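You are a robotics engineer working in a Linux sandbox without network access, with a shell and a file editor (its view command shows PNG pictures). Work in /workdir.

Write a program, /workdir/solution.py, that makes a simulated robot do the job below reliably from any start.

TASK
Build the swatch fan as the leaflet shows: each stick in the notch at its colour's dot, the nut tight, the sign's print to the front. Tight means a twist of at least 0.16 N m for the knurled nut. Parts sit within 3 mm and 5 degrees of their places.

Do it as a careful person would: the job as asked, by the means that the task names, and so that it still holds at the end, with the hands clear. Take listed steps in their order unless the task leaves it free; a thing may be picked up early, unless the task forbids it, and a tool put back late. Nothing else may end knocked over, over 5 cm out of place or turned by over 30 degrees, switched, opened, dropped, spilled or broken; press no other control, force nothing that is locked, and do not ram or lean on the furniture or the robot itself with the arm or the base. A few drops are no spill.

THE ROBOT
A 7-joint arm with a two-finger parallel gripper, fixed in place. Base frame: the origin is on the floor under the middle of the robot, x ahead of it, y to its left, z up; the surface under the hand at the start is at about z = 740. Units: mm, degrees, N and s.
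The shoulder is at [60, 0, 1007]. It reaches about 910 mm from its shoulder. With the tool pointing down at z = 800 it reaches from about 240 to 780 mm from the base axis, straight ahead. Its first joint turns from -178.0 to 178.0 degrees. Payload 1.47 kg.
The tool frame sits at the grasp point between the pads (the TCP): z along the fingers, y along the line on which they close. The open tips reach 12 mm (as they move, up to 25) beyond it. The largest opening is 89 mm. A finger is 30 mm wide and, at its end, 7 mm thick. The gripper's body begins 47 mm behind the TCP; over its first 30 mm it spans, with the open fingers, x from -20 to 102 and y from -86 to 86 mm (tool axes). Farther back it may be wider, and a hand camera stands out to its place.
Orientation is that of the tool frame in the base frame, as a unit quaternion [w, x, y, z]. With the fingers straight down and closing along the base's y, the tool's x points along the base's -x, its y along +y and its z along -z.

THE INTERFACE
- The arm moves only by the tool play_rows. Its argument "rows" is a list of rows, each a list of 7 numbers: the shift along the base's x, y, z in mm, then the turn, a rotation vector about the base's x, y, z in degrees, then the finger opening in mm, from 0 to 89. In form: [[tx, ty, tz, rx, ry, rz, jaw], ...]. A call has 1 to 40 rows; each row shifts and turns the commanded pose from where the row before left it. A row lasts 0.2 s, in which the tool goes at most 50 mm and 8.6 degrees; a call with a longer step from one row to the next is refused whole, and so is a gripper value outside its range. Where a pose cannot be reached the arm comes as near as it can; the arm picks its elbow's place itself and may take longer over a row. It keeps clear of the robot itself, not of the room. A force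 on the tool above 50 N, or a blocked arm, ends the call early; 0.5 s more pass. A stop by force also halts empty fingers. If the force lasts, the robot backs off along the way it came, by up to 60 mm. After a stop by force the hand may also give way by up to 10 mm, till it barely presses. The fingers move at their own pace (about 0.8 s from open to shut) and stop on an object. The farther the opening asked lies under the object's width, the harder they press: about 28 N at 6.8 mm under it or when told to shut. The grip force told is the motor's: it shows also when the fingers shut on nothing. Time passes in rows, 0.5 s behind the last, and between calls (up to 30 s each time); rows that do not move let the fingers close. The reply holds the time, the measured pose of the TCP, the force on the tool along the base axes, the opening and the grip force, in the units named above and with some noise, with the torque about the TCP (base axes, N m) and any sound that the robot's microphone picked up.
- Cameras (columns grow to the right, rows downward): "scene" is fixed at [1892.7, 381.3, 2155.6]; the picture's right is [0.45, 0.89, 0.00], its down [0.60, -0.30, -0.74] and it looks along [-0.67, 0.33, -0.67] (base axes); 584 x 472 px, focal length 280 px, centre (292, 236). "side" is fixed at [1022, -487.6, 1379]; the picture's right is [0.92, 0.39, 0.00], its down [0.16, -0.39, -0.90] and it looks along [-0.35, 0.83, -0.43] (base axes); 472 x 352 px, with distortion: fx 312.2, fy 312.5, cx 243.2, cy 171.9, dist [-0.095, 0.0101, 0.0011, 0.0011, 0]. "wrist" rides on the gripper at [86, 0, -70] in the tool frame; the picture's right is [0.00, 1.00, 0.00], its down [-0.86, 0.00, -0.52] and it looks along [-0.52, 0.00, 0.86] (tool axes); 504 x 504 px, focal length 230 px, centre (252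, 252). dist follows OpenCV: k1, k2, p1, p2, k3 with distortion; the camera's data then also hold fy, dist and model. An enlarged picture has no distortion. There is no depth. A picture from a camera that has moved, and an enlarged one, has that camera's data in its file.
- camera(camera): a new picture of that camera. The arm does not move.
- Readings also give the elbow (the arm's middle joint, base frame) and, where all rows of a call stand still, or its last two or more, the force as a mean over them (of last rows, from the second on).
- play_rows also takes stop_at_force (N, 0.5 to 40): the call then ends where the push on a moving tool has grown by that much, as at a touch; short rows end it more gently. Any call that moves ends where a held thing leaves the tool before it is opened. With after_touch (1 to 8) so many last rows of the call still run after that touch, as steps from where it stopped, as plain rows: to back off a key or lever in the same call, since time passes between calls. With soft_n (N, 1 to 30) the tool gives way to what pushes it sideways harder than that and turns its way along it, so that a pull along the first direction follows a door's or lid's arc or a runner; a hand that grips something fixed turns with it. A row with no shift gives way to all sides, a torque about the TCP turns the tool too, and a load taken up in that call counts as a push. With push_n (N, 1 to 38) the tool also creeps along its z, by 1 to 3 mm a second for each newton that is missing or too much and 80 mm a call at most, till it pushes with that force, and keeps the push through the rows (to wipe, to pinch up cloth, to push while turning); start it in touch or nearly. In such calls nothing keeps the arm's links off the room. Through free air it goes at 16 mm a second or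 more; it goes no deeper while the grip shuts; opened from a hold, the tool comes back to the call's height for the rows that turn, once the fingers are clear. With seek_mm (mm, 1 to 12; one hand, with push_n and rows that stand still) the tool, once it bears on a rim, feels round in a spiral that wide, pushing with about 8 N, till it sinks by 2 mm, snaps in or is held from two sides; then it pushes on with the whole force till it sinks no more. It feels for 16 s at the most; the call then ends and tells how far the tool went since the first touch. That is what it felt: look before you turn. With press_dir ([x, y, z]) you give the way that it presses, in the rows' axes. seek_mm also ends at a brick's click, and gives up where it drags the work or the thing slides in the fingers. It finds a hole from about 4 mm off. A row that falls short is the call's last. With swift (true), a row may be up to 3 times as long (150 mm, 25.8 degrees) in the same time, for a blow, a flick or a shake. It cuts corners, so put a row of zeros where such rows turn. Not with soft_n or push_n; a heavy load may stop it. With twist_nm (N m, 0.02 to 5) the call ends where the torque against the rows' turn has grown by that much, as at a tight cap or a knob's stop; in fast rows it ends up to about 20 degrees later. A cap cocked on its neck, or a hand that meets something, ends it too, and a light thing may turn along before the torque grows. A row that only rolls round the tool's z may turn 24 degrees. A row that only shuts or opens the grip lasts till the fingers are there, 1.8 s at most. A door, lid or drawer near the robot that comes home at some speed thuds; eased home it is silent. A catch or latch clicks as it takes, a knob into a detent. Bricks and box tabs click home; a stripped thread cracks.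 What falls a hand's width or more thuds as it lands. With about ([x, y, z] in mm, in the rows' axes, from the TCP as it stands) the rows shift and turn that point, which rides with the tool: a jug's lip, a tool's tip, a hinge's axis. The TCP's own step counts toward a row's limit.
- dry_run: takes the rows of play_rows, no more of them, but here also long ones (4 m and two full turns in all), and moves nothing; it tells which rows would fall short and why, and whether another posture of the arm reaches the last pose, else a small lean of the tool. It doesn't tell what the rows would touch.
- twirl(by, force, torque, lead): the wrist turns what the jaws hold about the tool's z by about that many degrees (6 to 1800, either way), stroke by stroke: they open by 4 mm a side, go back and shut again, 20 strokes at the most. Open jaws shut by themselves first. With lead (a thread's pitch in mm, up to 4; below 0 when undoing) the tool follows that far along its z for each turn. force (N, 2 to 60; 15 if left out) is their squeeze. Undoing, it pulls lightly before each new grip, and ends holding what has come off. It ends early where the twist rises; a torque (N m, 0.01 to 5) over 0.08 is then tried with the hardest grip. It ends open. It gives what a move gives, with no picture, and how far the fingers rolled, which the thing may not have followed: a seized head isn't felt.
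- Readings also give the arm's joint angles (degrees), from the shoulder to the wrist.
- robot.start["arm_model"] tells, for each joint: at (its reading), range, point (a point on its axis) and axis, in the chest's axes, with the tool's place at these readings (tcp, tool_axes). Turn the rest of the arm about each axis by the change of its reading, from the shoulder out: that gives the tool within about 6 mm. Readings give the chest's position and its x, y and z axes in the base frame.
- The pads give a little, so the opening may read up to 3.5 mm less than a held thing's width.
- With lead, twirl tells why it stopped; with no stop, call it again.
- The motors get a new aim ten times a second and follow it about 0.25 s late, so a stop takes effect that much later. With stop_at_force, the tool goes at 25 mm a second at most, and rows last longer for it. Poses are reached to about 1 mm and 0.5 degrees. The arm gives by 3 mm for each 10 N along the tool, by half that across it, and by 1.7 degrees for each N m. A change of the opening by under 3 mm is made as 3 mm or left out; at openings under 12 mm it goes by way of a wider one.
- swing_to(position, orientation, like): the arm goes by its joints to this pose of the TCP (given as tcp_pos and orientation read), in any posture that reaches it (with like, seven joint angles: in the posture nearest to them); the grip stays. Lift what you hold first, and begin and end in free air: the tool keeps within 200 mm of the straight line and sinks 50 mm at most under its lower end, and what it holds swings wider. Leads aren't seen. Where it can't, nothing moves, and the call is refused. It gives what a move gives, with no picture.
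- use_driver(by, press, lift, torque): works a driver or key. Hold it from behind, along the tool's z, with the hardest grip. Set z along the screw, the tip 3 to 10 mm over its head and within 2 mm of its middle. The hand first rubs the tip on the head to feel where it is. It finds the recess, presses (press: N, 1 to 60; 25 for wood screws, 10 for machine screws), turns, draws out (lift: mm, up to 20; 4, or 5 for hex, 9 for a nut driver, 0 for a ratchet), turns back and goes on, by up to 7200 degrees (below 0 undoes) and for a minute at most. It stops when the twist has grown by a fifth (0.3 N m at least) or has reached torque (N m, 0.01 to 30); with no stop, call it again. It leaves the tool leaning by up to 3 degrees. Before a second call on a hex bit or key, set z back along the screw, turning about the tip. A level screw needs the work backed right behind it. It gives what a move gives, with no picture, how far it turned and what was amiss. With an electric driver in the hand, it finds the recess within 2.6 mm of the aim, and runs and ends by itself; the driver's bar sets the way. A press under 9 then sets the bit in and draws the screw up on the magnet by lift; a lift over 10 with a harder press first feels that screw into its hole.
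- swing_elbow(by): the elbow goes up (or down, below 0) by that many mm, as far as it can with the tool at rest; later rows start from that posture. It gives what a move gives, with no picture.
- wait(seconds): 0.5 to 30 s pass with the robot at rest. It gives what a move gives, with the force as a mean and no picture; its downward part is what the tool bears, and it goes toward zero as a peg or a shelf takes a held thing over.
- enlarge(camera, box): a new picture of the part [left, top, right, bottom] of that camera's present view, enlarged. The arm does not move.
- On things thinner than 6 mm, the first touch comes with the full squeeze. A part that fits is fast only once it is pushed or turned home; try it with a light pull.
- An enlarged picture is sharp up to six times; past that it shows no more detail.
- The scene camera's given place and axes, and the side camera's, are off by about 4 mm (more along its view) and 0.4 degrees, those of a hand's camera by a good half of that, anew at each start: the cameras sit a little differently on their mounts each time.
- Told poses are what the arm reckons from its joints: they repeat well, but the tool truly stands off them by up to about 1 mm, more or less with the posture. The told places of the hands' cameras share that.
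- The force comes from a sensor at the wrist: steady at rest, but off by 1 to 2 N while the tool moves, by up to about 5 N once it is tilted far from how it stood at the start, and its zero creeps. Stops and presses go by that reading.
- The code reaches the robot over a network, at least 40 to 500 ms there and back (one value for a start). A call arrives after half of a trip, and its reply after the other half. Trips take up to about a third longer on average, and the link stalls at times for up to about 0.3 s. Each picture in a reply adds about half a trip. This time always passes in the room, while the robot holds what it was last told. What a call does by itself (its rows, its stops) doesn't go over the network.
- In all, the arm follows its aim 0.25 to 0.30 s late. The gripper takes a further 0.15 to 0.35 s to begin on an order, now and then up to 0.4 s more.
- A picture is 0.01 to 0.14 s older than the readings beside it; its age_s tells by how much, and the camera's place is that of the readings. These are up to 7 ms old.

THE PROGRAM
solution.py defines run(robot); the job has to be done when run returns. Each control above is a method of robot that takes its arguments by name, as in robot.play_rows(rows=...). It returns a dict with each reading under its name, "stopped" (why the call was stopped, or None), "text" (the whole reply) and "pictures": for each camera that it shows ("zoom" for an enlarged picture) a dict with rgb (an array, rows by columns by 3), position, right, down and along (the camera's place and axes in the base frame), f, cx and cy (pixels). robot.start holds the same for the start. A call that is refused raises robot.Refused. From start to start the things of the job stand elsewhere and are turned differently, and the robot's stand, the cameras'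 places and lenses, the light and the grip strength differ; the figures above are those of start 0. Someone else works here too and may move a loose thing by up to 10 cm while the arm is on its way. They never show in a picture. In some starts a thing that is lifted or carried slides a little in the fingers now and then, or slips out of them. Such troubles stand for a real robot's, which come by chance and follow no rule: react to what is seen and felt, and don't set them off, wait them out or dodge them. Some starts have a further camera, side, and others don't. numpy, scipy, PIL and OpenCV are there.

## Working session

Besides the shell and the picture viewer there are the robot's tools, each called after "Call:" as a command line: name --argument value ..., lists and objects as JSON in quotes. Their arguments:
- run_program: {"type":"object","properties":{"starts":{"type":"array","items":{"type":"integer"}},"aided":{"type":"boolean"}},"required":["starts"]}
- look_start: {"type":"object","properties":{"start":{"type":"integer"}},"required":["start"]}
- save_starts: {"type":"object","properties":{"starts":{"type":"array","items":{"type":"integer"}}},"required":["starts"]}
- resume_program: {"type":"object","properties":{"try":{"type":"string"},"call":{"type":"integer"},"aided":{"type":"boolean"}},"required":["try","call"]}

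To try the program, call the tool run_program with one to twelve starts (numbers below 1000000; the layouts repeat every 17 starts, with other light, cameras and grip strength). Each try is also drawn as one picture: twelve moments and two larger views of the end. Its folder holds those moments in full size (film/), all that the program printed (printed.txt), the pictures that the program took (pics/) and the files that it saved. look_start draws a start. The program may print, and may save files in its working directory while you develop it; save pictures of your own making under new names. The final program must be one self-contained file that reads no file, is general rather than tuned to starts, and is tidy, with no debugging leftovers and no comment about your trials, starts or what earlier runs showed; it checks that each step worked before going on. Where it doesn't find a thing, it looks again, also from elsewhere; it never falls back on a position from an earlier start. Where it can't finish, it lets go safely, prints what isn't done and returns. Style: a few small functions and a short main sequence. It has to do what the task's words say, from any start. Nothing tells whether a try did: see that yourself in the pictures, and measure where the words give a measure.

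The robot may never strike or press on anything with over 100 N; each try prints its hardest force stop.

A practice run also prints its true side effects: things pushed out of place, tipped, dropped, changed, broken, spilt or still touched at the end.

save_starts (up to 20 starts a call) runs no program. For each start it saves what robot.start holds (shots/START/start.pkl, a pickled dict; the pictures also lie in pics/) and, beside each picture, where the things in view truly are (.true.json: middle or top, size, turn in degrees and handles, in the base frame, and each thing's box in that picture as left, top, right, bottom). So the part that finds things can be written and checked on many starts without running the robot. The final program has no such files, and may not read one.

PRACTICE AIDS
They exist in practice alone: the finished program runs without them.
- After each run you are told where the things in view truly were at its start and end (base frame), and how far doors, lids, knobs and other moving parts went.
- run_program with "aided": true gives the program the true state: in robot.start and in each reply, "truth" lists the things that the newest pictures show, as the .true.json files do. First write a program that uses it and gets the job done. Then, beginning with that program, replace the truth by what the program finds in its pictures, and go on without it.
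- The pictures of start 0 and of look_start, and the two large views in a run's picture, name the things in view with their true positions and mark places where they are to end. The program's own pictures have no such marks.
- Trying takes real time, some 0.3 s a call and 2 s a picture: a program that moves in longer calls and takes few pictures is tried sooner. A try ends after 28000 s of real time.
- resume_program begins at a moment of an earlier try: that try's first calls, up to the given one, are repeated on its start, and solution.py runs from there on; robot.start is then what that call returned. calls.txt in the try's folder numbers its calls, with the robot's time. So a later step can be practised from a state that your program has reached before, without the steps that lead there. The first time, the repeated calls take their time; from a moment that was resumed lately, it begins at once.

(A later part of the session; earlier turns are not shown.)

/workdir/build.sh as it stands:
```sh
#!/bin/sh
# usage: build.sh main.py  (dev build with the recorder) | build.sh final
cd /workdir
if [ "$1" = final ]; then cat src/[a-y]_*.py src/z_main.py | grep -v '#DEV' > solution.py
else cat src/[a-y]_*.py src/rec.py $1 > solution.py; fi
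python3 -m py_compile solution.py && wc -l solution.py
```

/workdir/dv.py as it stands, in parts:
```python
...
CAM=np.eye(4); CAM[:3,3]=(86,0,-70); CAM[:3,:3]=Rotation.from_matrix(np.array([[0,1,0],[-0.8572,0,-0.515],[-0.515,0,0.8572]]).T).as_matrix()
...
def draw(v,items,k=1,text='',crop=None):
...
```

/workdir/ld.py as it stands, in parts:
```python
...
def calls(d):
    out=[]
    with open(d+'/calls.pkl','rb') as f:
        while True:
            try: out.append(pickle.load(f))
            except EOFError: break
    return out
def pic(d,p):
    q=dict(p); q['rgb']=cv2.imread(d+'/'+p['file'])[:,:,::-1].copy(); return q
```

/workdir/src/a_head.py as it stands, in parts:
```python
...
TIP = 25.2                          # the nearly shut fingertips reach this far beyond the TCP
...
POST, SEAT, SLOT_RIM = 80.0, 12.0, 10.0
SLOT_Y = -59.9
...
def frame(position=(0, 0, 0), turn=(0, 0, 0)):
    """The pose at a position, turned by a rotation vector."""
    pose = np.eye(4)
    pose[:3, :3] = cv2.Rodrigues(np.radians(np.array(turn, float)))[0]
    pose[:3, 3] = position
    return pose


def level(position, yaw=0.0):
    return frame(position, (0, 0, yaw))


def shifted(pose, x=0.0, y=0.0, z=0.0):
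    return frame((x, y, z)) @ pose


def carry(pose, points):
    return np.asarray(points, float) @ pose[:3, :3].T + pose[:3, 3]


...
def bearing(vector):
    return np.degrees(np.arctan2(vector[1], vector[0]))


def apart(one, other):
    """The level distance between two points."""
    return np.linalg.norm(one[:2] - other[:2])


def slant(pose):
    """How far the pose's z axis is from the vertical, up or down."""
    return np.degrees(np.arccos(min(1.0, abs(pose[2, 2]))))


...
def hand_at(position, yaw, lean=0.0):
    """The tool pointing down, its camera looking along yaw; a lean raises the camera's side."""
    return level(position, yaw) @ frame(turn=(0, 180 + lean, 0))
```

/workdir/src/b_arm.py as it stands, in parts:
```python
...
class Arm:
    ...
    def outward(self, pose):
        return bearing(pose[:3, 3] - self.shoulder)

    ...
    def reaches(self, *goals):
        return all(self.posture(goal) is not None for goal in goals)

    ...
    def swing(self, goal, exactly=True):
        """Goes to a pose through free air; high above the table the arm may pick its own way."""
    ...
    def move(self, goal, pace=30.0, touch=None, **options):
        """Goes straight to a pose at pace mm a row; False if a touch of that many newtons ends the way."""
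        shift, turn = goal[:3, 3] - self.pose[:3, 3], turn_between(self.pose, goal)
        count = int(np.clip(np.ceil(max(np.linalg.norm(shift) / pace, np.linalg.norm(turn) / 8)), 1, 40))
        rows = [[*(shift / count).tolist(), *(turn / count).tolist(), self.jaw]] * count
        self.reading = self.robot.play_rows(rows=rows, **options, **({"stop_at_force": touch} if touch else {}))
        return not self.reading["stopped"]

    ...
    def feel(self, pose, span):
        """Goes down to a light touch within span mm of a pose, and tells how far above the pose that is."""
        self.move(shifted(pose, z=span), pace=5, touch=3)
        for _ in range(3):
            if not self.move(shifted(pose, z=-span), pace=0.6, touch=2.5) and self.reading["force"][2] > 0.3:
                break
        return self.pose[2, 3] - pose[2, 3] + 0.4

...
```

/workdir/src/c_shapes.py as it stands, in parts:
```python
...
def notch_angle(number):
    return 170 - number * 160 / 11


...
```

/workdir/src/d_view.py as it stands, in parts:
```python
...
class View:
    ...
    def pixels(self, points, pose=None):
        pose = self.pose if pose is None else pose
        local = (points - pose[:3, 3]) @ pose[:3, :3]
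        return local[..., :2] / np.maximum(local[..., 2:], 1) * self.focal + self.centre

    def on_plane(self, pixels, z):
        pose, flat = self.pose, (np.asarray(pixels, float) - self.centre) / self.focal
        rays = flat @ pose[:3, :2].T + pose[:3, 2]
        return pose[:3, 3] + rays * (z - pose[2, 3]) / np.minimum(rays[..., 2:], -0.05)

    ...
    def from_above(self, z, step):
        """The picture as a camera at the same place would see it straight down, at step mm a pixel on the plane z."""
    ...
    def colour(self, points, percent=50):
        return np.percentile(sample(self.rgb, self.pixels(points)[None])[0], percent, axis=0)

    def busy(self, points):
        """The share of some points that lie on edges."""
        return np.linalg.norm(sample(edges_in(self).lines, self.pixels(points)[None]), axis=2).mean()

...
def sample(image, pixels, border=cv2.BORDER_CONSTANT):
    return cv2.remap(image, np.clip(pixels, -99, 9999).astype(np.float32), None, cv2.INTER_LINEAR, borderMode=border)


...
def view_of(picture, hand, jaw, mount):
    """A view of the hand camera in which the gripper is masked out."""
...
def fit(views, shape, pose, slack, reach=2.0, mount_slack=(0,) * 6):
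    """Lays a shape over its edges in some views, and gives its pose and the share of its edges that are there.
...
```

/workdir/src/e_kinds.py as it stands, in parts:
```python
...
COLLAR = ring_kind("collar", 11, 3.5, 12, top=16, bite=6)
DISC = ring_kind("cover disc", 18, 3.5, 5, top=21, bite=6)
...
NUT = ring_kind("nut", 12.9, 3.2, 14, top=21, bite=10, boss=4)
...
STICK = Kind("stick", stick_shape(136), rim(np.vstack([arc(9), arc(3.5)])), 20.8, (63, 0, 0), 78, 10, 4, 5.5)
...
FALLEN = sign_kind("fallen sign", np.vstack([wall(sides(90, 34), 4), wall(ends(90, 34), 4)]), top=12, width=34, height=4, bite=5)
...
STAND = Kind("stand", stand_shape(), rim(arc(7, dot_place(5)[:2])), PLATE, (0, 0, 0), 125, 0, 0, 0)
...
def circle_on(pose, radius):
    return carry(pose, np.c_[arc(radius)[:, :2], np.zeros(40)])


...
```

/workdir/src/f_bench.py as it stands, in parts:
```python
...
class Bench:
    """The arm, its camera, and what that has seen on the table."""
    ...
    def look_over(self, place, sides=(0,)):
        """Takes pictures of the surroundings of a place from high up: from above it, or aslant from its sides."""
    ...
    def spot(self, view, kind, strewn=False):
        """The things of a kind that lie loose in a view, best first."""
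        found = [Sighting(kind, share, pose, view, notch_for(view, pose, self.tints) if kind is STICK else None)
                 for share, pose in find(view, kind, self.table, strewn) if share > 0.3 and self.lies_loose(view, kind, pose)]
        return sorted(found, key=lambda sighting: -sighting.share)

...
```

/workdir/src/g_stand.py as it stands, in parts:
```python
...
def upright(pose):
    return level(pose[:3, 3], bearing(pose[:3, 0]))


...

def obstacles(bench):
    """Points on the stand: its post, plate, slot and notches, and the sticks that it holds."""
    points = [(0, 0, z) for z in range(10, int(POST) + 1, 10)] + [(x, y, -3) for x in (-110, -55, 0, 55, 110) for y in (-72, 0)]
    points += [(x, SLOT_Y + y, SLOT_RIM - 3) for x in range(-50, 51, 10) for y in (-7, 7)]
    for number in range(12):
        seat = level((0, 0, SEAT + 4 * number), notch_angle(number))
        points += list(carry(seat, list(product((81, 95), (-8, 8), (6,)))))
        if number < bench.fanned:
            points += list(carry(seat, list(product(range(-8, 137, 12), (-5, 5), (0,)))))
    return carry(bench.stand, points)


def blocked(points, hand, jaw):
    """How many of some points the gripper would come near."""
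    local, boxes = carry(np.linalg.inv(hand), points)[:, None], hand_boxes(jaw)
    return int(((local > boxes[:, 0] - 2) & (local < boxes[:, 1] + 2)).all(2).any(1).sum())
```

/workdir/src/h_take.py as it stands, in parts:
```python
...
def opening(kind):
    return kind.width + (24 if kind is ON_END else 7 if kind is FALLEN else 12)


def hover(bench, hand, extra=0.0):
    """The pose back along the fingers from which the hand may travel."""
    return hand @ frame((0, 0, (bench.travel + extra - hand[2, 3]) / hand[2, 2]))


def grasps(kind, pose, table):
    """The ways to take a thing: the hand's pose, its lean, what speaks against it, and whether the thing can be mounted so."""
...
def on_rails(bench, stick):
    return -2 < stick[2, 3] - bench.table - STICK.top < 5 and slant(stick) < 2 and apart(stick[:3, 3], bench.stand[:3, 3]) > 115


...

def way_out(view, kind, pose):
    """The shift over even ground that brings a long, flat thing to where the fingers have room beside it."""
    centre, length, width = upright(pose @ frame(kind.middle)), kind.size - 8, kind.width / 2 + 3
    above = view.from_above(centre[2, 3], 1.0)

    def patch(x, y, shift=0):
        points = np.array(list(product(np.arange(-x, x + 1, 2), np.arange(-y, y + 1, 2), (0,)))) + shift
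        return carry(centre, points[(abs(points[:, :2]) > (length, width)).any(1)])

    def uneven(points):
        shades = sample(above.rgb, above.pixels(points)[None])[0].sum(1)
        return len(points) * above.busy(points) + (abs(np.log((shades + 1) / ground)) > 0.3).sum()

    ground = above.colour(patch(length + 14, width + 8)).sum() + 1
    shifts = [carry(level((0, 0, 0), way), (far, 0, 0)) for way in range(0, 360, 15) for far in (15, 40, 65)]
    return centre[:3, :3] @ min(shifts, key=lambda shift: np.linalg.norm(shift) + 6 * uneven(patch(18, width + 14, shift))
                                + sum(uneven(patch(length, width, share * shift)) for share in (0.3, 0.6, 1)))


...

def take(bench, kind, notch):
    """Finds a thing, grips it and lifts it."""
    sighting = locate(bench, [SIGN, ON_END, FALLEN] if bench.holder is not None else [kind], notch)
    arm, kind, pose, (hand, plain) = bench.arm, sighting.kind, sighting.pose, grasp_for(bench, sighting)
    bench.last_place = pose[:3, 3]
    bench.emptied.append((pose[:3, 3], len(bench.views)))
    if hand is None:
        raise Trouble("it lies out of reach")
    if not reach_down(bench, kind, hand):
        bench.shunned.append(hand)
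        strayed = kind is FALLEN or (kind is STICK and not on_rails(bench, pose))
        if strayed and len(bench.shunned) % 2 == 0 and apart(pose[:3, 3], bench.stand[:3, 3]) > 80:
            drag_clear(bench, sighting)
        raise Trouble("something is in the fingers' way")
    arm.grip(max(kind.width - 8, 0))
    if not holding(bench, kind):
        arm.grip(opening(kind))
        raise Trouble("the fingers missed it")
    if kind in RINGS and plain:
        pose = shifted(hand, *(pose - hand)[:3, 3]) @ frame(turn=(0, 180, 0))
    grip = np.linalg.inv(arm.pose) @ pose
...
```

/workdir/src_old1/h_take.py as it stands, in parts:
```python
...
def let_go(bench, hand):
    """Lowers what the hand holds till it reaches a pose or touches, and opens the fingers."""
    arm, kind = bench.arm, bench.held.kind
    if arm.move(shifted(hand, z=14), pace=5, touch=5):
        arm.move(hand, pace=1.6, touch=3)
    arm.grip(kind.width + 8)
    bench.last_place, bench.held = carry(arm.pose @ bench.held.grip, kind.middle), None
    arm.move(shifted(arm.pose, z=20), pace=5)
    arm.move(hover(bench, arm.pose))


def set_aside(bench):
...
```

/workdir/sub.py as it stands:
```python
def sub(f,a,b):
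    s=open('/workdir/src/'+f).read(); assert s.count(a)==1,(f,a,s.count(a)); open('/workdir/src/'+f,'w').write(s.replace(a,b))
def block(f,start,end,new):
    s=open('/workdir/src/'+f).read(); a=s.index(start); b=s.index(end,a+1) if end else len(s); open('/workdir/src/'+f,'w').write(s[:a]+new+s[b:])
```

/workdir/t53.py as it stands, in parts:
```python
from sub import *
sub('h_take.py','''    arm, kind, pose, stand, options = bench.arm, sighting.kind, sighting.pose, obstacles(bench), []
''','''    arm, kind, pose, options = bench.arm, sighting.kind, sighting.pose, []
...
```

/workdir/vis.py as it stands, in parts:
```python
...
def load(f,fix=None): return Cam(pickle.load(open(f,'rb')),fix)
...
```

```bash
cd /workdir; sed -n '455,530p' runs/030_start110/calls.txt | tr '\n' ';'; echo; ls runs/030_start110/pics/*.png | sed 's/.*\///' | tr '\n' ' '; cat runs/030_start110/pics/883_zoom.json; cat mont.py
```

```text
455 1000.0 s play_rows;456 1001.6 s swing_to;457 1002.5 s play_rows;458 1003.5 s play_rows;459 1005.6 s swing_to;460 1005.7 s enlarge;461 1008.0 s swing_to;462 1008.1 s enlarge;463 1009.6 s swing_to;464 1009.8 s enlarge;465 1028.7 s swing_to;466 1030.1 s swing_to;467 1032.5 s play_rows;468 1032.7 s enlarge;469 1035.9 s swing_to;470 1036.0 s enlarge;471 1043.5 s swing_to;472 1046.3 s play_rows;473 1047.5 s play_rows;474 1048.6 s play_rows;475 1049.8 s play_rows;476 1050.7 s play_rows;477 1052.3 s play_rows;478 1055.5 s swing_to;479 1055.6 s enlarge;480 1057.9 s swing_to;481 1058.0 s enlarge;482 1059.6 s swing_to;483 1059.7 s enlarge;484 1077.9 s swing_to;485 1079.3 s swing_to;486 1081.0 s play_rows;487 1081.1 s enlarge;488 1084.4 s swing_to;489 1084.5 s enlarge;490 1092.0 s swing_to;491 1094.9 s play_rows;492 1096.0 s play_rows;493 1097.2 s play_rows;494 1099.3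 s play_rows;495 1100.2 s play_rows;496 1101.8 s play_rows;497 1105.1 s swing_to;498 1105.2 s enlarge;499 1106.7 s swing_to;500 1106.8 s enlarge;501 1108.3 s swing_to;502 1108.4 s enlarge;503 1126.7 s swing_to;504 1128.9 s swing_to;505 1130.5 s play_rows;506 1130.7 s enlarge;507 1133.8 s swing_to;508 1133.9 s enlarge;509 1139.7 s play_rows;510 1141.5 s play_rows;511 1142.9 s swing_to;512 1143.0 s enlarge;513 1153.3 s swing_to;514 1154.9 s play_rows;515 1155.0 s enlarge;516 1158.1 s swing_to;517 1158.2 s enlarge;518 1163.3 s play_rows;519 1165.0 s play_rows;520 1166.4 s swing_to;521 1166.5 s enlarge;522 1178.5 s swing_to;523 1180.2 s play_rows;524 1180.3 s enlarge;525 1183.0 s swing_to;526 1183.2 s enlarge;527 1187.6 s swing_to;528 1187.7 s enlarge;529 1190.8 s play_rows;530 1192.4 s play_rows;
000_scene.png 000_side.png 000_wrist.png 004_zoom.png 005_zoom.png 007_zoom.png 008_zoom.png 010_zoom.png 011_zoom.png 014_zoom.png 015_zoom.png 017_zoom.png 018_zoom.png 021_zoom.png 022_zoom.png 024_zoom.png 025_zoom.png 027_zoom.png 028_zoom.png 031_zoom.png 034_zoom.png 036_zoom.png 039_zoom.png 041_zoom.png 049_zoom.png 066_zoom.png 068_zoom.png 070_zoom.png 075_zoom.png 078_zoom.png 088_zoom.png 089_zoom.png 095_zoom.png 096_zoom.png 107_zoom.png 110_zoom.png 119_zoom.png 120_zoom.png 130_zoom.png 134_zoom.png 142_zoom.png 143_zoom.png 153_zoom.png 158_zoom.png 167_zoom.png 168_zoom.png 178_zoom.png 182_zoom.png 190_zoom.png 191_zoom.png 200_zoom.png 204_zoom.png 212_zoom.png 213_zoom.png 222_zoom.png 226_zoom.png 237_zoom.png 238_zoom.png 247_zoom.png 254_zoom.png 262_zoom.png 263_zoom.png 273_zoom.png 277_zoom.png 286_zoom.png 287_zoom.png 297_zoom.png 300_zoom.png 307_zoom.png 308_zoom.png 318_zoom.png 322_zoom.png 331_zoom.png 332_zoom.png 341_zoom.png 345_zoom.png 352_zoom.png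 353_zoom.png 362_zoom.png 366_zoom.png 373_zoom.png 374_zoom.png 383_zoom.png 387_zoom.png 395_zoom.png 396_zoom.png 402_zoom.png 403_zoom.png 412_zoom.png 415_zoom.png 424_zoom.png 425_zoom.png 430_zoom.png 431_zoom.png 439_zoom.png 442_zoom.png 450_zoom.png 451_zoom.png 456_zoom.png 457_zoom.png 462_zoom.png 463_zoom.png 468_zoom.png 469_zoom.png 477_zoom.png 478_zoom.png 491_zoom.png 495_zoom.png 497_zoom.png 499_zoom.png 510_zoom.png 512_zoom.png 514_zoom.png 519_zoom.png 521_zoom.png 530_zoom.png 532_zoom.png 534_zoom.png 538_zoom.png 541_zoom.png 550_zoom.png 552_zoom.png 554_zoom.png 558_zoom.png 560_zoom.png 565_zoom.png 568_zoom.png 570_zoom.png 574_zoom.png 577_zoom.png 579_zoom.png 581_zoom.png 585_zoom.png 589_zoom.png 591_zoom.png 593_zoom.png 597_zoom.png 601_zoom.png 602_zoom.png 604_zoom.png 605_zoom.png 607_zoom.png 608_zoom.png 610_zoom.png 611_zoom.png 613_zoom.png 614_zoom.png 616_zoom.png 617_zoom.png 619_zoom.png 620_zoom.png 622_zoom.png 623_zoom.png 625_zoom.png 626_zoom.png 628_zoom.png 629_zoom.png 638_zoom.png 642_zoom.png 644_zoom.png 648_zoom.png 655_zoom.png 658_zoom.png 670_zoom.png 672_zoom.png 674_zoom.png 681_zoom.png 684_zoom.png 698_zoom.png 700_zoom.png 702_zoom.png 706_zoom.png 708_zoom.png 710_zoom.png 714_zoom.png 722_zoom.png 724_zoom.png 737_zoom.png 739_zoom.png 741_zoom.png 748_zoom.png 751_zoom.png 762_zoom.png 764_zoom.png 766_zoom.png 773_zoom.png 775_zoom.png 788_zoom.png 790_zoom.png 792_zoom.png 799_zoom.png 801_zoom.png 819_zoom.png 821_zoom.png 823_zoom.png 830_zoom.png 832_zoom.png 844_zoom.png 846_zoom.png 848_zoom.png 856_zoom.png 858_zoom.png 870_zoom.png 872_zoom.png 874_zoom.png 881_zoom.png 883_zoom.png {"position": [559.9, 193.8, 925.4], "right": [0.4209, -0.5657, -0.7091], "down": [-0.4738, -0.8037, 0.36], "along":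 [-0.7735, 0.1845, -0.6063], "f": 793.5, "cx": 248.5, "cy": 421.2, "age_s": 0.023}import sys, cv2, numpy as np
def mont(files, out, cols=3, size=None, label=True):
    ims=[]
    for f in files:
        im=cv2.imread(f) if isinstance(f,str) else f.copy()
        if size: 
            k=size/max(im.shape[:2]); im=cv2.resize(im,None,fx=k,fy=k,interpolation=cv2.INTER_AREA if k<1 else cv2.INTER_CUBIC)
        if label and isinstance(f,str): cv2.putText(im,f[-28:],(3,14),0,0.45,(0,0,255),1)
        ims.append(im)
    h=max(i.shape[0] for i in ims); w=max(i.shape[1] for i in ims)
    rows=(len(ims)+cols-1)//cols
    M=np.zeros((rows*h,cols*w,3),np.uint8)
    for k,i in enumerate(ims): M[k//cols*h:k//cols*h+i.shape[0],k%cols*w:k%cols*w+i.shape[1]]=i
    cv2.imwrite(out,M)
if __name__=='__main__':
    mont(sys.argv[4:],sys.argv[1],int(sys.argv[2]),int(sys.argv[3]) or None)
```

```bash
cd /workdir; P=runs/030_start110/pics; python3 mont.py v/a.png 3 420 $P/499_zoom.png $P/510_zoom.png $P/512_zoom.png $P/519_zoom.png $P/521_zoom.png $P/883_zoom.png; sed -n '440,458p' runs/030_start110/calls.txt | tr '\n' ';'
```

```text
440 933.0 s play_rows;441 933.8 s play_rows;442 933.9 s enlarge;443 968.8 s swing_to;444 970.3 s play_rows;445 970.4 s enlarge;446 973.5 s swing_to;447 973.6 s enlarge;448 978.2 s swing_to;449 978.3 s enlarge;450 988.6 s swing_to;451 991.4 s play_rows;452 995.6 s play_rows;453 997.3 s play_rows;454 998.8 s play_rows;455 1000.0 s play_rows;456 1001.6 s swing_to;457 1002.5 s play_rows;458 1003.5 s play_rows;
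```

View /workdir/v/a.png

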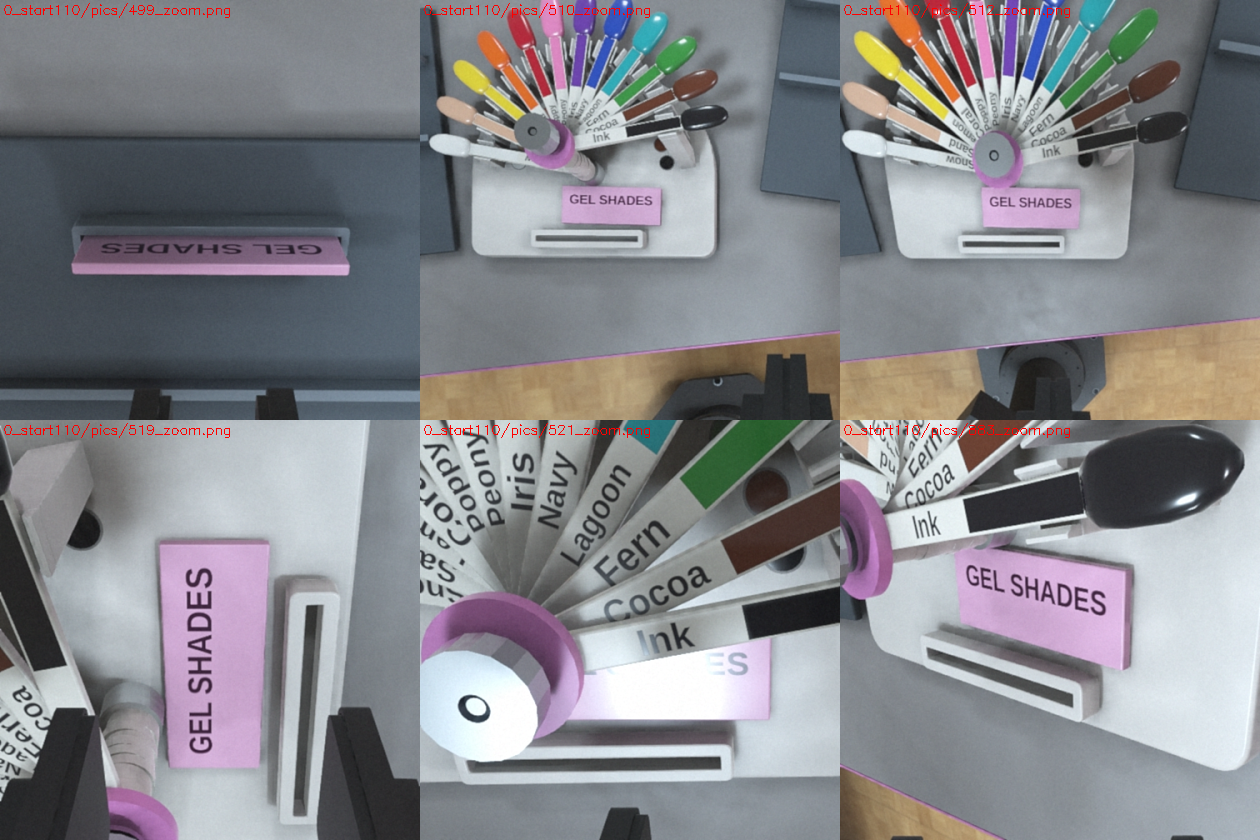

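```bash
cd /workdir; for r in runs/01[4-9]_* runs/02[0-3]_* runs/029_* runs/030_*; do if grep -q Trouble $r/printed.txt 2>/dev/null; then echo "${r#runs/}: $(sed -E 's/Trouble with the //; s/; the commanded.*//' $r/printed.txt | uniq -c | sed -E 's/^ +//' | cut -c1-60 | tr '\n' '|' | cut -c1-330)"; fi; done; ls -d runs/01[4-9]_* runs/02[0-3]_* runs/029_* runs/030_* | wc -l; cat mksign.py; cat mains/drop.py | head -50
```

```text
014_start1: 1 collar: the fingers missed it|6 white stick: the fingers missed it|1 Not done: the white stick, the beige stick, the yellow sti|
014_start25: 1 white stick: it does not go down to its place|3 white stick: something is in the fingers' way|1 white stick: the fingers missed it|1 red stick: the fingers missed it|5 red stick: it is not to be found within reach|1 Not done: the red stick, the pink stick, the purple stick,|
014_start28: 1 cover disc: it cannot be made out in the fingers|5 sign: it is not to be found within reach|1 sign: the arm did not get there|1 Not done: the sign|
015_start1: 5 washer: it is not to be found within reach|
015_start14: 1 washer: the fingers missed it|1 The swatch fan is built.|
015_start25: 3 washer: it is not to be found within reach|
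015_start8: 6 washer: it is not to be found within reach|1 Not done: the washer, the nut, tightening the nut, the sig|
016_start36: 6 stand: the stand is not to be found|1 Not done: the stand, the collar, the white stick, the beig|
016_start37: 6 collar: the arm did not get there|1 Not done: the collar, the white stick, the beige stick, th|
016_start46: 1 white stick: the held thing left the tool|5 white stick: something is in the fingers' way|1 Not done: the white stick, the beige stick, the yellow sti|
016_start47: 1 stand: it is no longer where it was seen|5 stand: the views of it do not agree|1 Not done: the stand, the collar, the white stick, the beig|
016_start49: 1 nut: the fingers missed it|1 The swatch fan is built.|
017_start36: 1 collar: the fingers missed it|1 collar: injected drop|1 orange stick: injected drop|1 red stick: injected drop|1 cover disc: injected drop|5 cover disc: something is in the fingers' way|1 Not done: the cover disc, the washer, the nut, tightening |
017_start37: 1 collar: injected drop|1 collar: something is in the fingers' way|1 collar: it is not to be found within reach|3 collar: something is in the fingers' way|1 Not done: the collar, the white stick, the beige stick, th|
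017_start39: 1 collar: injected drop|1 collar: the arm did not get there|1 beige stick: injected drop|1 beige stick: the fingers missed it|1 blue stick: something is in the fingers' way|1 washer: injected drop|5 washer: something is in the fingers' way|1 Not done: the washer, the nut, tightening the nut, the sig|
017_start46: 1 teal stick: injected drop|1 brown stick: injected drop|5 brown stick: it is not to be found within reach|1 Not done: the brown stick, the black stick, the cover disc|
017_start47: 1 brown stick: injected drop|1 nut: injected drop|5 nut: it is not to be found within reach|1 Not done: the nut, tightening the nut, the sign|
017_start50: 1 blue stick: injected drop|1 teal stick: injected drop|5 teal stick: it is not to be found within reach|1 Not done: the teal stick, the green stick, the brown stick|
018_start46: 1 teal stick: resumed|2 teal stick: the fingers missed it|2 teal stick: something is in the fingers' way|1 teal stick: the fingers missed it|1 False|
019_start46: 1 teal stick: resumed|1 teal stick: something is in the fingers' way|1 True|
020_start36: 1 cover disc: resumed|1 True|
021_start52: 1 collar: the fingers missed it|1 cover disc: it slipped from the fingers|1 The swatch fan is built.|
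021_start54: 1 collar: it is not to be found within reach|1 collar: the held thing left the tool|1 collar: it is not to be found within reach|2 collar: the arm did not get there|3 collar: something is in the fingers' way|1 Not done: the collar, the white stick, the beige stick, th|
021_start56: 1 blue stick: something is in the fingers' way|1 The swatch fan is built.|
021_start63: 1 nut: its hole does not find the post|1 sign: it slipped from the fingers|1 The swatch fan is built.|
021_start67: 1 stand: it is no longer where it was seen|1 The swatch fan is built.|
022_start54: 1 collar: resumed|1 True|
023_start68: 1 collar: something is in the fingers' way|2 sign: it slipped from the fingers|1 The swatch fan is built.|
023_start74: 1 stand: it is no longer where it was seen|1 red stick: it does not go down to its place|1 The swatch fan is built.|
023_start75: 1 sign: the held thing left the tool|7 sign: it is not to be found within reach|1 Not done: the sign|
023_start79: 1 collar: the fingers missed it|7 collar: the arm did not get there|1 Not done: the collar, the white stick, the beige stick, th|
023_start83: 1 nut: the fingers missed it|1 The swatch fan is built.|
029_start101: 1 stand: it is no longer where it was seen|1 The swatch fan is built.|
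029_start86: 1 sign: it slipped from the fingers|1 The swatch fan is built.|
029_start90: 1 yellow stick: something is in the fingers' way|1 blue stick: something is in the fingers' way|1 The swatch fan is built.|
030_start107: 1 black stick: it does not go down to its place|1 The swatch fan is built.|
030_start110: 1 collar: the held thing left the tool|1 sign: the held thing left the tool|11 sign: something is in the fingers' way|1 Not done: the sign|
70
import sys,glob,re,os
d=sys.argv[1]; shares=eval(sys.argv[2])
txt=open(f'runs/{d}/log.txt').read()
ck=int(re.search(r'== tightening the nut @ (\d+)',txt).group(1))
ref=len(re.findall('REFUSED',txt[:txt.index('== tightening the nut @')]))
open('mains/sign.py','w').write(f'''

def run(robot):
    robot = Rec(robot)
    bench = restore(robot, {d!r}, {ck}); arm=bench.arm
    part=Part("the sign", SIGN, 0, None); log('empty slot'); seated(bench,part)
    for trial,share in enumerate({shares}):
        first=[True]
        def step(bench):
            if first and first.pop():
                if trial==0: fetch(bench,SIGN)
                else:
                    seat=seat_of(bench,part,0); hand=hand_at(seat[:3,3]+(0,0,TIP-15),bearing(seat[:3,0])); arm.swing(hover(bench,hand)); arm.grip(16); reach_down(bench,SIGN,hand); arm.grip(0)
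                    bench.held=Held(SIGN,np.linalg.inv(arm.pose)@seat,Sighting(SIGN,1,seat,None,None),True); bench.outdated=len(bench.views); arm.move(shifted(arm.pose,z=16),pace=4); arm.rise(bench.travel+19)
                a=bench.holder@np.linalg.inv(bench.held.grip); b=hand_for(bench,part,POST+16); a[2,3]=b[2,3]
                mid=level(a[:3,3]+share*(b-a)[:3,3],share*turn_between(a,b)[2])@level(-a[:3,3])@a
                arm.swing(mid); log('INJECT',share,arm.pose[:3,3])
                dd=(b-a)[:3,3]; dd=dd/np.linalg.norm(dd)*min(12,(1-share)*np.linalg.norm(dd)/4)
                arm.reading=robot.play_rows(rows=[[*dd.tolist(),0,0,0,9]]*3); arm.grip(0)
                raise Trouble('injected drop')
            return build_in(bench, part)
        ok = attempt(bench, "the sign", step); print(trial,ok); bench.look_over(bench.stand[:3,3],(-1,1))
        if not ok: break
    leave(bench)
''')
os.system('./build.sh mains/sign.py'); print('resume at',ck-ref)


_onto=onto_post
_rng=None
_done=set()
def onto_post(bench,part):
    arm=bench.arm
    if part.name not in _done and _rng.random()<(0.22 if part.kind is STICK else 0.5):
        _done.add(part.name)
        goal=hand_for(bench,part,POST+16); here=arm.pose; share=_rng.choice([0.0,0.3,0.6,0.8,0.9])
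        mid=here.copy(); mid[:3,3]+=share*(goal[:3,3]-here[:3,3])
        mid=level(mid[:3,3],share*turn_between(here,goal)[2])@level(-here[:3,3])@here
        try: arm.swing(mid)
        except Trouble: pass
        jaw=arm.jaw; log('INJECT',part.name,share,arm.pose[:3,3])
        d=(goal[:3,3]-here[:3,3]); d=d/np.linalg.norm(d)*min(12,(1-share)*np.linalg.norm(d)/4)
        arm.reading=bench.robot.play_rows(rows=[[*d.tolist(),0,0,0,part.kind.width+5]]*3)
        arm.grip(jaw)
        raise Trouble('injected drop')
    _done.add(part.name)
    return _onto(bench,part)


def run(robot):
    global _rng
    _rng=np.random.default_rng(int(robot.start['pictures']['wrist']['rgb'].sum()))
    robot = Rec(robot)  #DEV
    bench = Bench(robot)
    steps = [("the stand", measure_stand), *[(part.name, build_in, part) for part in STACK],
             ("tightening the nut", tighten, STACK[-1]), ("the sign", build_in, Part("the sign", SIGN, 0, None))]
    while steps and attempt(bench, *steps[0]):
        steps.pop(0)
    leave(bench)
    print("Not done: " + ", ".join(step[0] for step in steps) if steps else "The swatch fan is built.")
```

```bash
cd /workdir; for r in 029_start86 023_start68 021_start63 023_start75; do echo "== $r"; grep -B5 "TROUBLE the sign.*\(slipped\|left the tool\)" runs/$r/log.txt | sed -E "s/array//g; s/ +/ /g; s/'rows'://; s/\[[-0-9, ]+\] F/F/" | cut -c1-210; done
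```

```text
== 029_start86
#430 1037.7s/1890 play_rows { (11, [0.0, -0.1, -54.9, -0.0, -0.0, 0.1], 16.0), 'stop_at_force': 5} [703.0, 0.6, 820.0] F [0.4, -0.5, 0.1] w 16.3 0.0 
#431 1042.2s/1893 play_rows { (18, [-0.1, -0.3, -28.6, -0.0, -0.0, 0.1], 16.0), 'stop_at_force': 3} [703.0, 0.3, 791.3] F [0.0, -0.6, 0.2] w 16.3 0.1 
#432 1043.8s/1895 play_rows { (2, [0.0, 0.0, 0.0, 0.0, 0.0, 0.0], 0.0)} [702.9, 0.4, 791.3] F [0.2, -0.5, 0.2] w 4.0 21.2 
#433 1045.4s/1898 play_rows { (4, [0.0, 0.0, 16.0, 0.0, 0.0, 0.0], 0.0)} [703.1, 0.5, 807.5] F [0.3, -0.5, -0.1] w 4.0 20.3 
#434 1047.0s/1900 play_rows { (3, [-0.2, 0.0, 86.6, 0.0, 0.0, 0.0], 0.0)} [702.8, 0.6, 894.3] F [0.2, -0.5, 0.0] w 0.0 16.9 stopped in row 3: the held thing left the tool; the commanded pose is now the measured
TROUBLE the sign it slipped from the fingers
== 023_start68
#467 1059.4s/1622 play_rows { (11, [0.0, -0.2, -54.9, -0.1, 0.1, 0.1], 16.0), 'stop_at_force': 5} [680.2, 17.1, 820.0] F [-0.3, 0.3, 0.0] w 15.9 0.1 
#468 1064.0s/1625 play_rows { (19, [0.4, 0.3, -29.0, -0.1, 0.1, 0.1], 16.0), 'stop_at_force': 3} [680.6, 17.2, 791.0] F [-0.1, 0.2, 0.2] w 15.9 0.0 
#469 1065.6s/1627 play_rows { (2, [0.0, 0.0, 0.0, 0.0, 0.0, 0.0], 0.0)} [680.5, 17.2, 790.8] F [-0.2, 0.2, 0.1] w 3.9 25.3 
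#470 1067.2s/1629 play_rows { (4, [0.0, 0.0, 16.0, 0.0, 0.0, 0.0], 0.0)} [680.1, 17.4, 807.1] F [-0.3, 0.2, -0.1] w 3.9 25.8 
#471 1068.6s/1631 play_rows { (3, [0.7, -0.2, 86.7, 0.0, 0.0, 0.0], 0.0)} [680.9, 18.7, 893.9] F [-0.2, 0.7, 0.0] w 0.0 22.1 stopped in row 3: the held thing left the tool; the commanded pose is now the measure
TROUBLE the sign it slipped from the fingers
--
#486 1099.9s/1665 play_rows { (12, [-0.9, 0.4, -55.1, -0.1, 0.0, -0.1], 16.0), 'stop_at_force': 5} [679.6, 17.7, 819.4] F [-0.5, -0.1, 0.4] w 15.9 0.0 
#487 1104.3s/1668 play_rows { (18, [0.5, 0.6, -28.4, -0.1, 0.0, 0.0], 16.0), 'stop_at_force': 3} [679.7, 18.0, 790.8] F [-0.1, 0.1, 0.6] w 15.9 0.1 
#488 1106.0s/1670 play_rows { (2, [0.0, 0.0, 0.0, 0.0, 0.0, 0.0], 0.0)} [679.7, 18.1, 790.8] F [0.0, 0.0, 0.6] w 3.9 25.7 
#489 1107.6s/1672 play_rows { (4, [0.0, 0.0, 16.0, 0.0, 0.0, 0.0], 0.0)} [679.2, 18.0, 806.9] F [-0.3, 0.0, 0.0] w 3.9 25.5 
#490 1109.2s/1674 play_rows { (3, [0.2, 0.7, 86.9, 0.0, 0.0, 0.0], 0.0)} [680.2, 19.1, 894.4] F [0.0, 0.1, 0.1] w 0.0 23.3 stopped in row 3: the held thing left the tool; the commanded pose is now the measured 
TROUBLE the sign it slipped from the fingers
== 021_start63
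#495 1097.0s/2497 swing_to {} [547.7, 103.5, 874.8] F [-0.6, -0.4, 0.4] w 16.0 0.0 
#496 1100.0s/2499 play_rows { (11, [-0.0, -0.5, -54.1, 0.1, 0.1, 0.2], 16.0), 'stop_at_force': 5} [547.6, 103.3, 820.9] F [-0.9, -0.7, 0.5] w 16.0 0.0 
#497 1104.5s/2502 play_rows { (19, [0.1, -0.3, -29.2, 0.1, -0.0, 0.0], 16.0), 'stop_at_force': 3} [547.7, 102.8, 792.6] F [-1.1, -0.8, 0.4] w 16.0 0.0 
#498 1106.2s/2505 play_rows { (2, [0.0, 0.0, 0.0, 0.0, 0.0, 0.0], 0.0)} [547.7, 102.8, 792.6] F [-1.1, -0.7, 0.4] w 4.0 25.6 
#499 1107.9s/2508 play_rows { (4, [0.0, 0.0, 16.0, 0.0, 0.0, 0.0], 0.0)} [547.7, 102.9, 808.8] F [-1.1, -1.0, 0.1] w 0.0 22.9 stopped in row 4: the held thing left the tool; the commanded pose is now the measur
TROUBLE the sign it slipped from the fingers
== 023_start75
#441 997.3s/1744 play_rows { (19, [-0.1, 0.0, -29.1, -0.2, -0.1, -0.0], 16.0), 'stop_at_force': 3} [375.9, -362.7, 792.2] F [-0.1, -0.3, -0.4] w 16.5 0.0 
#442 998.8s/1746 play_rows { (2, [0.0, 0.0, 0.0, 0.0, 0.0, 0.0], 0.0)} [375.9, -362.7, 792.4] F [0.0, -0.3, -0.4] w 4.0 25.9 
#443 1000.3s/1748 play_rows { (4, [0.0, 0.0, 16.0, 0.0, 0.0, 0.0], 0.0)} [375.4, -362.9, 808.1] F [0.3, -0.3, -0.6] w 4.0 26.0 
#444 1001.5s/1750 play_rows { (3, [0.0, 0.5, 85.7, 0.0, 0.0, 0.0], 0.0)} [375.7, -361.8, 893.5] F [0.2, -0.2, -0.8] w 4.0 25.5 
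#445 1003.2s/1751 swing_to {} [454.2, -187.6, 896.6] F [2.1, 3.2, 0.6] w 0.0 20.5 stopped: the held thing left the tool; the commanded pose is now the measured one
TROUBLE the sign the held thing left the tool; the commanded pose is now the measured one
```

```bash
cd /workdir; cat > t55.py <<'EOF'
from sub import *
block('g_stand.py','def obstacles','def blocked','''def obstacles(bench):
    """Points on the stand: its post, plate, slot and notches, and what is built in."""
    points = [(0, 0, z) for z in range(10, int(POST) + 1, 10)] + [(x, y, -3) for x in (-110, -55, 0, 55, 110) for y in (-72, 0)]
    points += [(x, SLOT_Y + y, SLOT_RIM - 3) for x in range(-50, 51, 10) for y in (-7, 7)]
    for number in range(12):
        seat = level((0, 0, SEAT + 4 * number), notch_angle(number))
        points += list(carry(seat, list(product((81, 95), (-8, 8), np.arange(6, -seat[2, 3], -10)))))
        if number < bench.fanned:
            points += list(carry(seat, list(product(range(-8, 137, 12), (-5, 5), (0,)))))
    for kind, z in ((COLLAR, 6), (DISC, 62), (NUT, POST)) if bench.fanned == 12 else ():
        points += list(circle_on(frame((0, 0, z)), kind.width / 2)[::5])
    return carry(bench.stand, points)


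''')
block('h_take.py','def way_out','def take(','''def way_out(bench, view, kind, pose):
    """The shift over even ground that brings a long, flat thing to where the fingers have room beside it and nothing is over it."""
    centre, length, width = upright(pose @ frame(kind.middle)), kind.size - 8, kind.width / 2 + 3
    above, solid = view.from_above(centre[2, 3], 1.0), obstacles(bench)
    near, hands = carry(np.linalg.inv(centre), solid), [hand for hand, lean, _, _ in grasps(kind, pose, bench.table) if not lean]

    def patch(x, y, shift=0):
        points = np.array(list(product(np.arange(-x, x + 1, 2), np.arange(-y, y + 1, 2), (0,)))) + shift
        return carry(centre, points[(abs(points[:, :2]) > (length, width)).any(1)])

    def uneven(points):
        shades = sample(above.rgb, above.pixels(points)[None])[0].sum(1)
        return len(points) * above.busy(points) + (abs(np.log((shades + 1) / ground)) > 0.3).sum()

    def meets_stand(shift, height):
        return ((abs(near - shift) < (length - 4, width - 5, height)).all(1) & (near[:, 2] > 0)).any()

    def cost(shift):
        barred = any(meets_stand(share * shift, 10) for share in (0.3, 0.6)) or meets_stand(shift, 200)
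        cramped = all(blocked(solid, shifted(hand, *centre[:3, :3] @ shift), opening(kind)) for hand in hands)
        return (np.linalg.norm(shift) + 6 * uneven(patch(18, width + 14, shift)) + 3000 * barred + 1000 * cramped
                + sum(uneven(patch(length, width, share * shift)) for share in (0.3, 0.6, 1)))

    ground = above.colour(patch(length + 14, width + 8)).sum() + 1
    return centre[:3, :3] @ min((carry(level((0, 0, 0), way), (far, 0, 0)) for way in range(0, 360, 5) for far in range(15, 116, 25)), key=cost)


def drag_clear(bench, sighting):
    """Presses lightly on a flat thing that the fingers cannot get round, and slides it to where they can."""
    arm, kind, pose, solid = bench.arm, sighting.kind, sighting.pose, obstacles(bench)
    middle = carry(pose, kind.middle)
    bench.look_over(middle)
    shift, bench.outdated = way_out(bench, bench.views[-1], kind, pose), len(bench.views)
    yaw = arm.outward(pose) + 90 + (bearing(pose[:3, 0]) - arm.outward(pose) - 90) % 180
    hands = [hand_at(middle + (0, 0, 15 * np.sin(np.radians(lean))), yaw + turn, lean) @ frame((0, 0, -TIP))
             for lean, turn in product((0, 24, 40), (0, 180) if kind is STICK else (0, 90, -90, 180))]
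    hand = min((hand for hand in hands if arm.reaches(hover(bench, hand), shifted(hand, *shift))),
               key=lambda hand: sum(blocked(solid, shifted(hand, *share * shift), 0) for share in np.linspace(0, 1, 7)))
    log('  drag', shift, slant(hand), bearing(hand[:3, 1]) - 90)  #DEV
    arm.swing(hover(bench, hand))
    if arm.feel(hand, 8) < 5:
        arm.move(shifted(arm.pose, *shift), pace=3, touch=9, push_n=3, press_dir=[0, 0, -1])
    arm.move(hover(bench, arm.pose))


''')
sub('h_take.py','''        strayed = kind is FALLEN or (kind is STICK and not on_rails(bench, pose))
        if strayed and len(bench.shunned) % 2 == 0 and apart(pose[:3, 3], bench.stand[:3, 3]) > 80:
''','''        arm.move(hover(bench, arm.pose))
        if len(bench.shunned) % 2 == 0 and may_slide(bench, kind, pose):
''')
sub('h_take.py','''def way_out''','''def may_slide(bench, kind, pose):
    """Whether a thing is long and flat, and lies neither on the rails nor on the fan."""
    on_fan = apart(pose[:3, 3], bench.stand[:3, 3]) < 80 and pose[2, 3] > bench.stand[2, 3] + SEAT + 4
    return (kind is FALLEN or (kind is STICK and not on_rails(bench, pose))) and not on_fan


def way_out''')
EOF
python3 t55.py; grep -h "drag\|INJECT" runs/01[7-9]*/log.txt runs/02[0-8]*/log.txt | cut -c1-100 | tail -32; cat > t56.py <<'EOF'
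from dv import *
import types,json
def jview(f,mount,jaw=0):
    d=json.load(open(f+'.json')); d['rgb']=cv2.imread(f+'.png')[:,:,::-1].copy()
    told=frame(d['position']); told[:3,:3]=np.array([d['right'],d['down'],d['along']]).T
    return view_of(d,told@np.linalg.inv(CAM),jaw,mount)
def bench_of(d):
    cs=calls(d); start=dict(cs[0][3]); start['pictures']={k:pic(d,v) for k,v in start['pictures'].items()}
    return Bench(types.SimpleNamespace(start=start))
if __name__=='__main__':
    b=bench_of('runs/023_start76'); b.fanned=12; P='runs/030_start110/pics/'
    v=jview(P+'512_zoom',np.zeros(6)); b.stand,sh=fit([v],STAND.shape,level((408,327,754),-50),(4,4,0,0,0,2),5); print(b.stand[:3,3],sh)
    s=b.spot(v,FALLEN,True)[0]; print(s.share,(np.linalg.inv(b.stand)@s.pose)[:3,3])
    pose,_=fit([v],FALLEN.shape,level(v.on_plane(v.pixels(s.pose[:3,3]),758),bearing(s.pose[:3,0])),(2,2,0,0,0,2)); print((np.linalg.inv(b.stand)@pose)[:3])
    t=time.time(); sft=way_out(b,v,FALLEN,pose); print(sft@b.stand[:3,:3],time.time()-t)
    cv2.imwrite('v/a.png',draw(v,[(FALLEN.shape,shifted(pose,*sft))],2))
    solid=obstacles(b); middle=carry(pose,FALLEN.middle)
    for lean,turn in product((0,24,40),(0,90,-90,180)):
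        h=hand_at(middle+(0,0,15*np.sin(np.radians(lean))),-50+turn,lean)@frame((0,0,-TIP)); print(lean,turn,b.arm.reaches(hover(b,h),shifted(h,*sft)),[blocked(solid,shifted(h,*k*sft),0) for k in np.linspace(0,1,7)])
    print([(round((np.linalg.inv(b.stand)@h@frame((0,0,TIP)))[0,3]),l,blocked(solid,h,41)) for h,l,c,p in grasps(FALLEN,shifted(pose,*sft),740) if l<20])
EOF
python3 t56.py
```

```text
INJECT the beige stick 0.3 [399.5 475.5 875.2]
INJECT the washer 0.6 [468.1 336.  872.9]
INJECT the teal stick 0.6 [309.3 512.8 875.6]
INJECT the brown stick 0.6 [328.7 488.  873.6]
INJECT the brown stick 0.0 [473.7 148.  875.1]
INJECT the nut 0.8 [ 477.  -133.3  879.6]
INJECT the blue stick 0.3 [649.4 181.8 874.9]
INJECT the teal stick 0.9 [470.4 325.5 874.7]
INJECT 0.3 [ 400.4 -283.8  895.3]
INJECT 0.6 [ 426.1 -205.9  896.5]
INJECT 0.01 [ 376.8 -359.5  893.3]
  drag [-6.38 64.69  0.  ]
  drag [-6.38 64.69  0.  ]
  drag [-6.22 64.7   0.  ]
INJECT 0.1 [ 384.  -336.1  897.2]
  drag [-11.17 -10.01   0.  ]
INJECT 0.45 [ 413.8 -244.4  897.3]
INJECT 0.7 [ 433.8 -179.8  896.7]
INJECT 0.85 [ 445.5 -140.   897.1]
  drag [ -6.31 -13.61   0.  ]
  drag [ 3.78 64.89  0.  ]
  drag [ 3.95 64.88  0.  ]
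INJECT 0.01 [678.   19.8 894.3]
  drag [-62.66  17.3    0.  ]
INJECT 0.1 [656.6  41.6 896.5]
INJECT 0.3 [606.7  92.3 896.8]
  drag [  9.29 -11.78   0.  ]
  drag [-12.02   8.98   0.  ]
  drag [12.09 -8.88  0.  ]
INJECT 0.6 [532.6 167.4 896.4]
  drag [ -1.53 -39.97   0.  ]
  drag [ -2.89 -39.9    0.  ]
[405.96 328.68 754.  ] 0.36423883285491976
0.8638850349594077 [ 18.04 -28.36  -3.15]
[[ -1.    -0.03   0.    18.84]
 [  0.03  -1.     0.   -28.73]
 [  0.     0.     1.     4.  ]]
[-89.83  -5.55   0.  ] 1.538618803024292
0 0 True [44, 49, 38, 14, 0, 0, 0]
0 90 True [10, 9, 8, 7, 5, 4, 3]
0 -90 True [16, 15, 14, 13, 11, 10, 9]
0 180 True [42, 49, 38, 18, 9, 9, 9]
24 0 True [14, 24, 42, 51, 27, 10, 1]
24 90 True [67, 66, 59, 48, 32, 12, 9]
24 -90 True [0, 0, 0, 0, 0, 0, 0]
24 180 True [43, 22, 4, 0, 0, 0, 0]
40 0 True [24, 23, 31, 52, 57, 36, 20]
40 90 False [99, 96, 80, 57, 31, 10, 7]
40 -90 True [0, 0, 0, 0, 0, 0, 0]
40 180 True [25, 8, 0, 0, 0, 0, 0]
[(-71, 0, 10), (-71, 12, 0), (-71, 0, 0), (-71, 12, 0), (-93, 0, 10), (-93, 12, 0), (-93, 0, 0), (-93, 12, 0), (-49, 0, 10), (-49, 12, 3), (-49, 0, 0), (-49, 12, 6), (-111, 0, 7), (-111, 12, 0), (-111, 0, 0), (-111, 12, 0), (-31, 0, 17), (-31, 12, 8), (-31, 0, 10), (-31, 12, 41)]
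```

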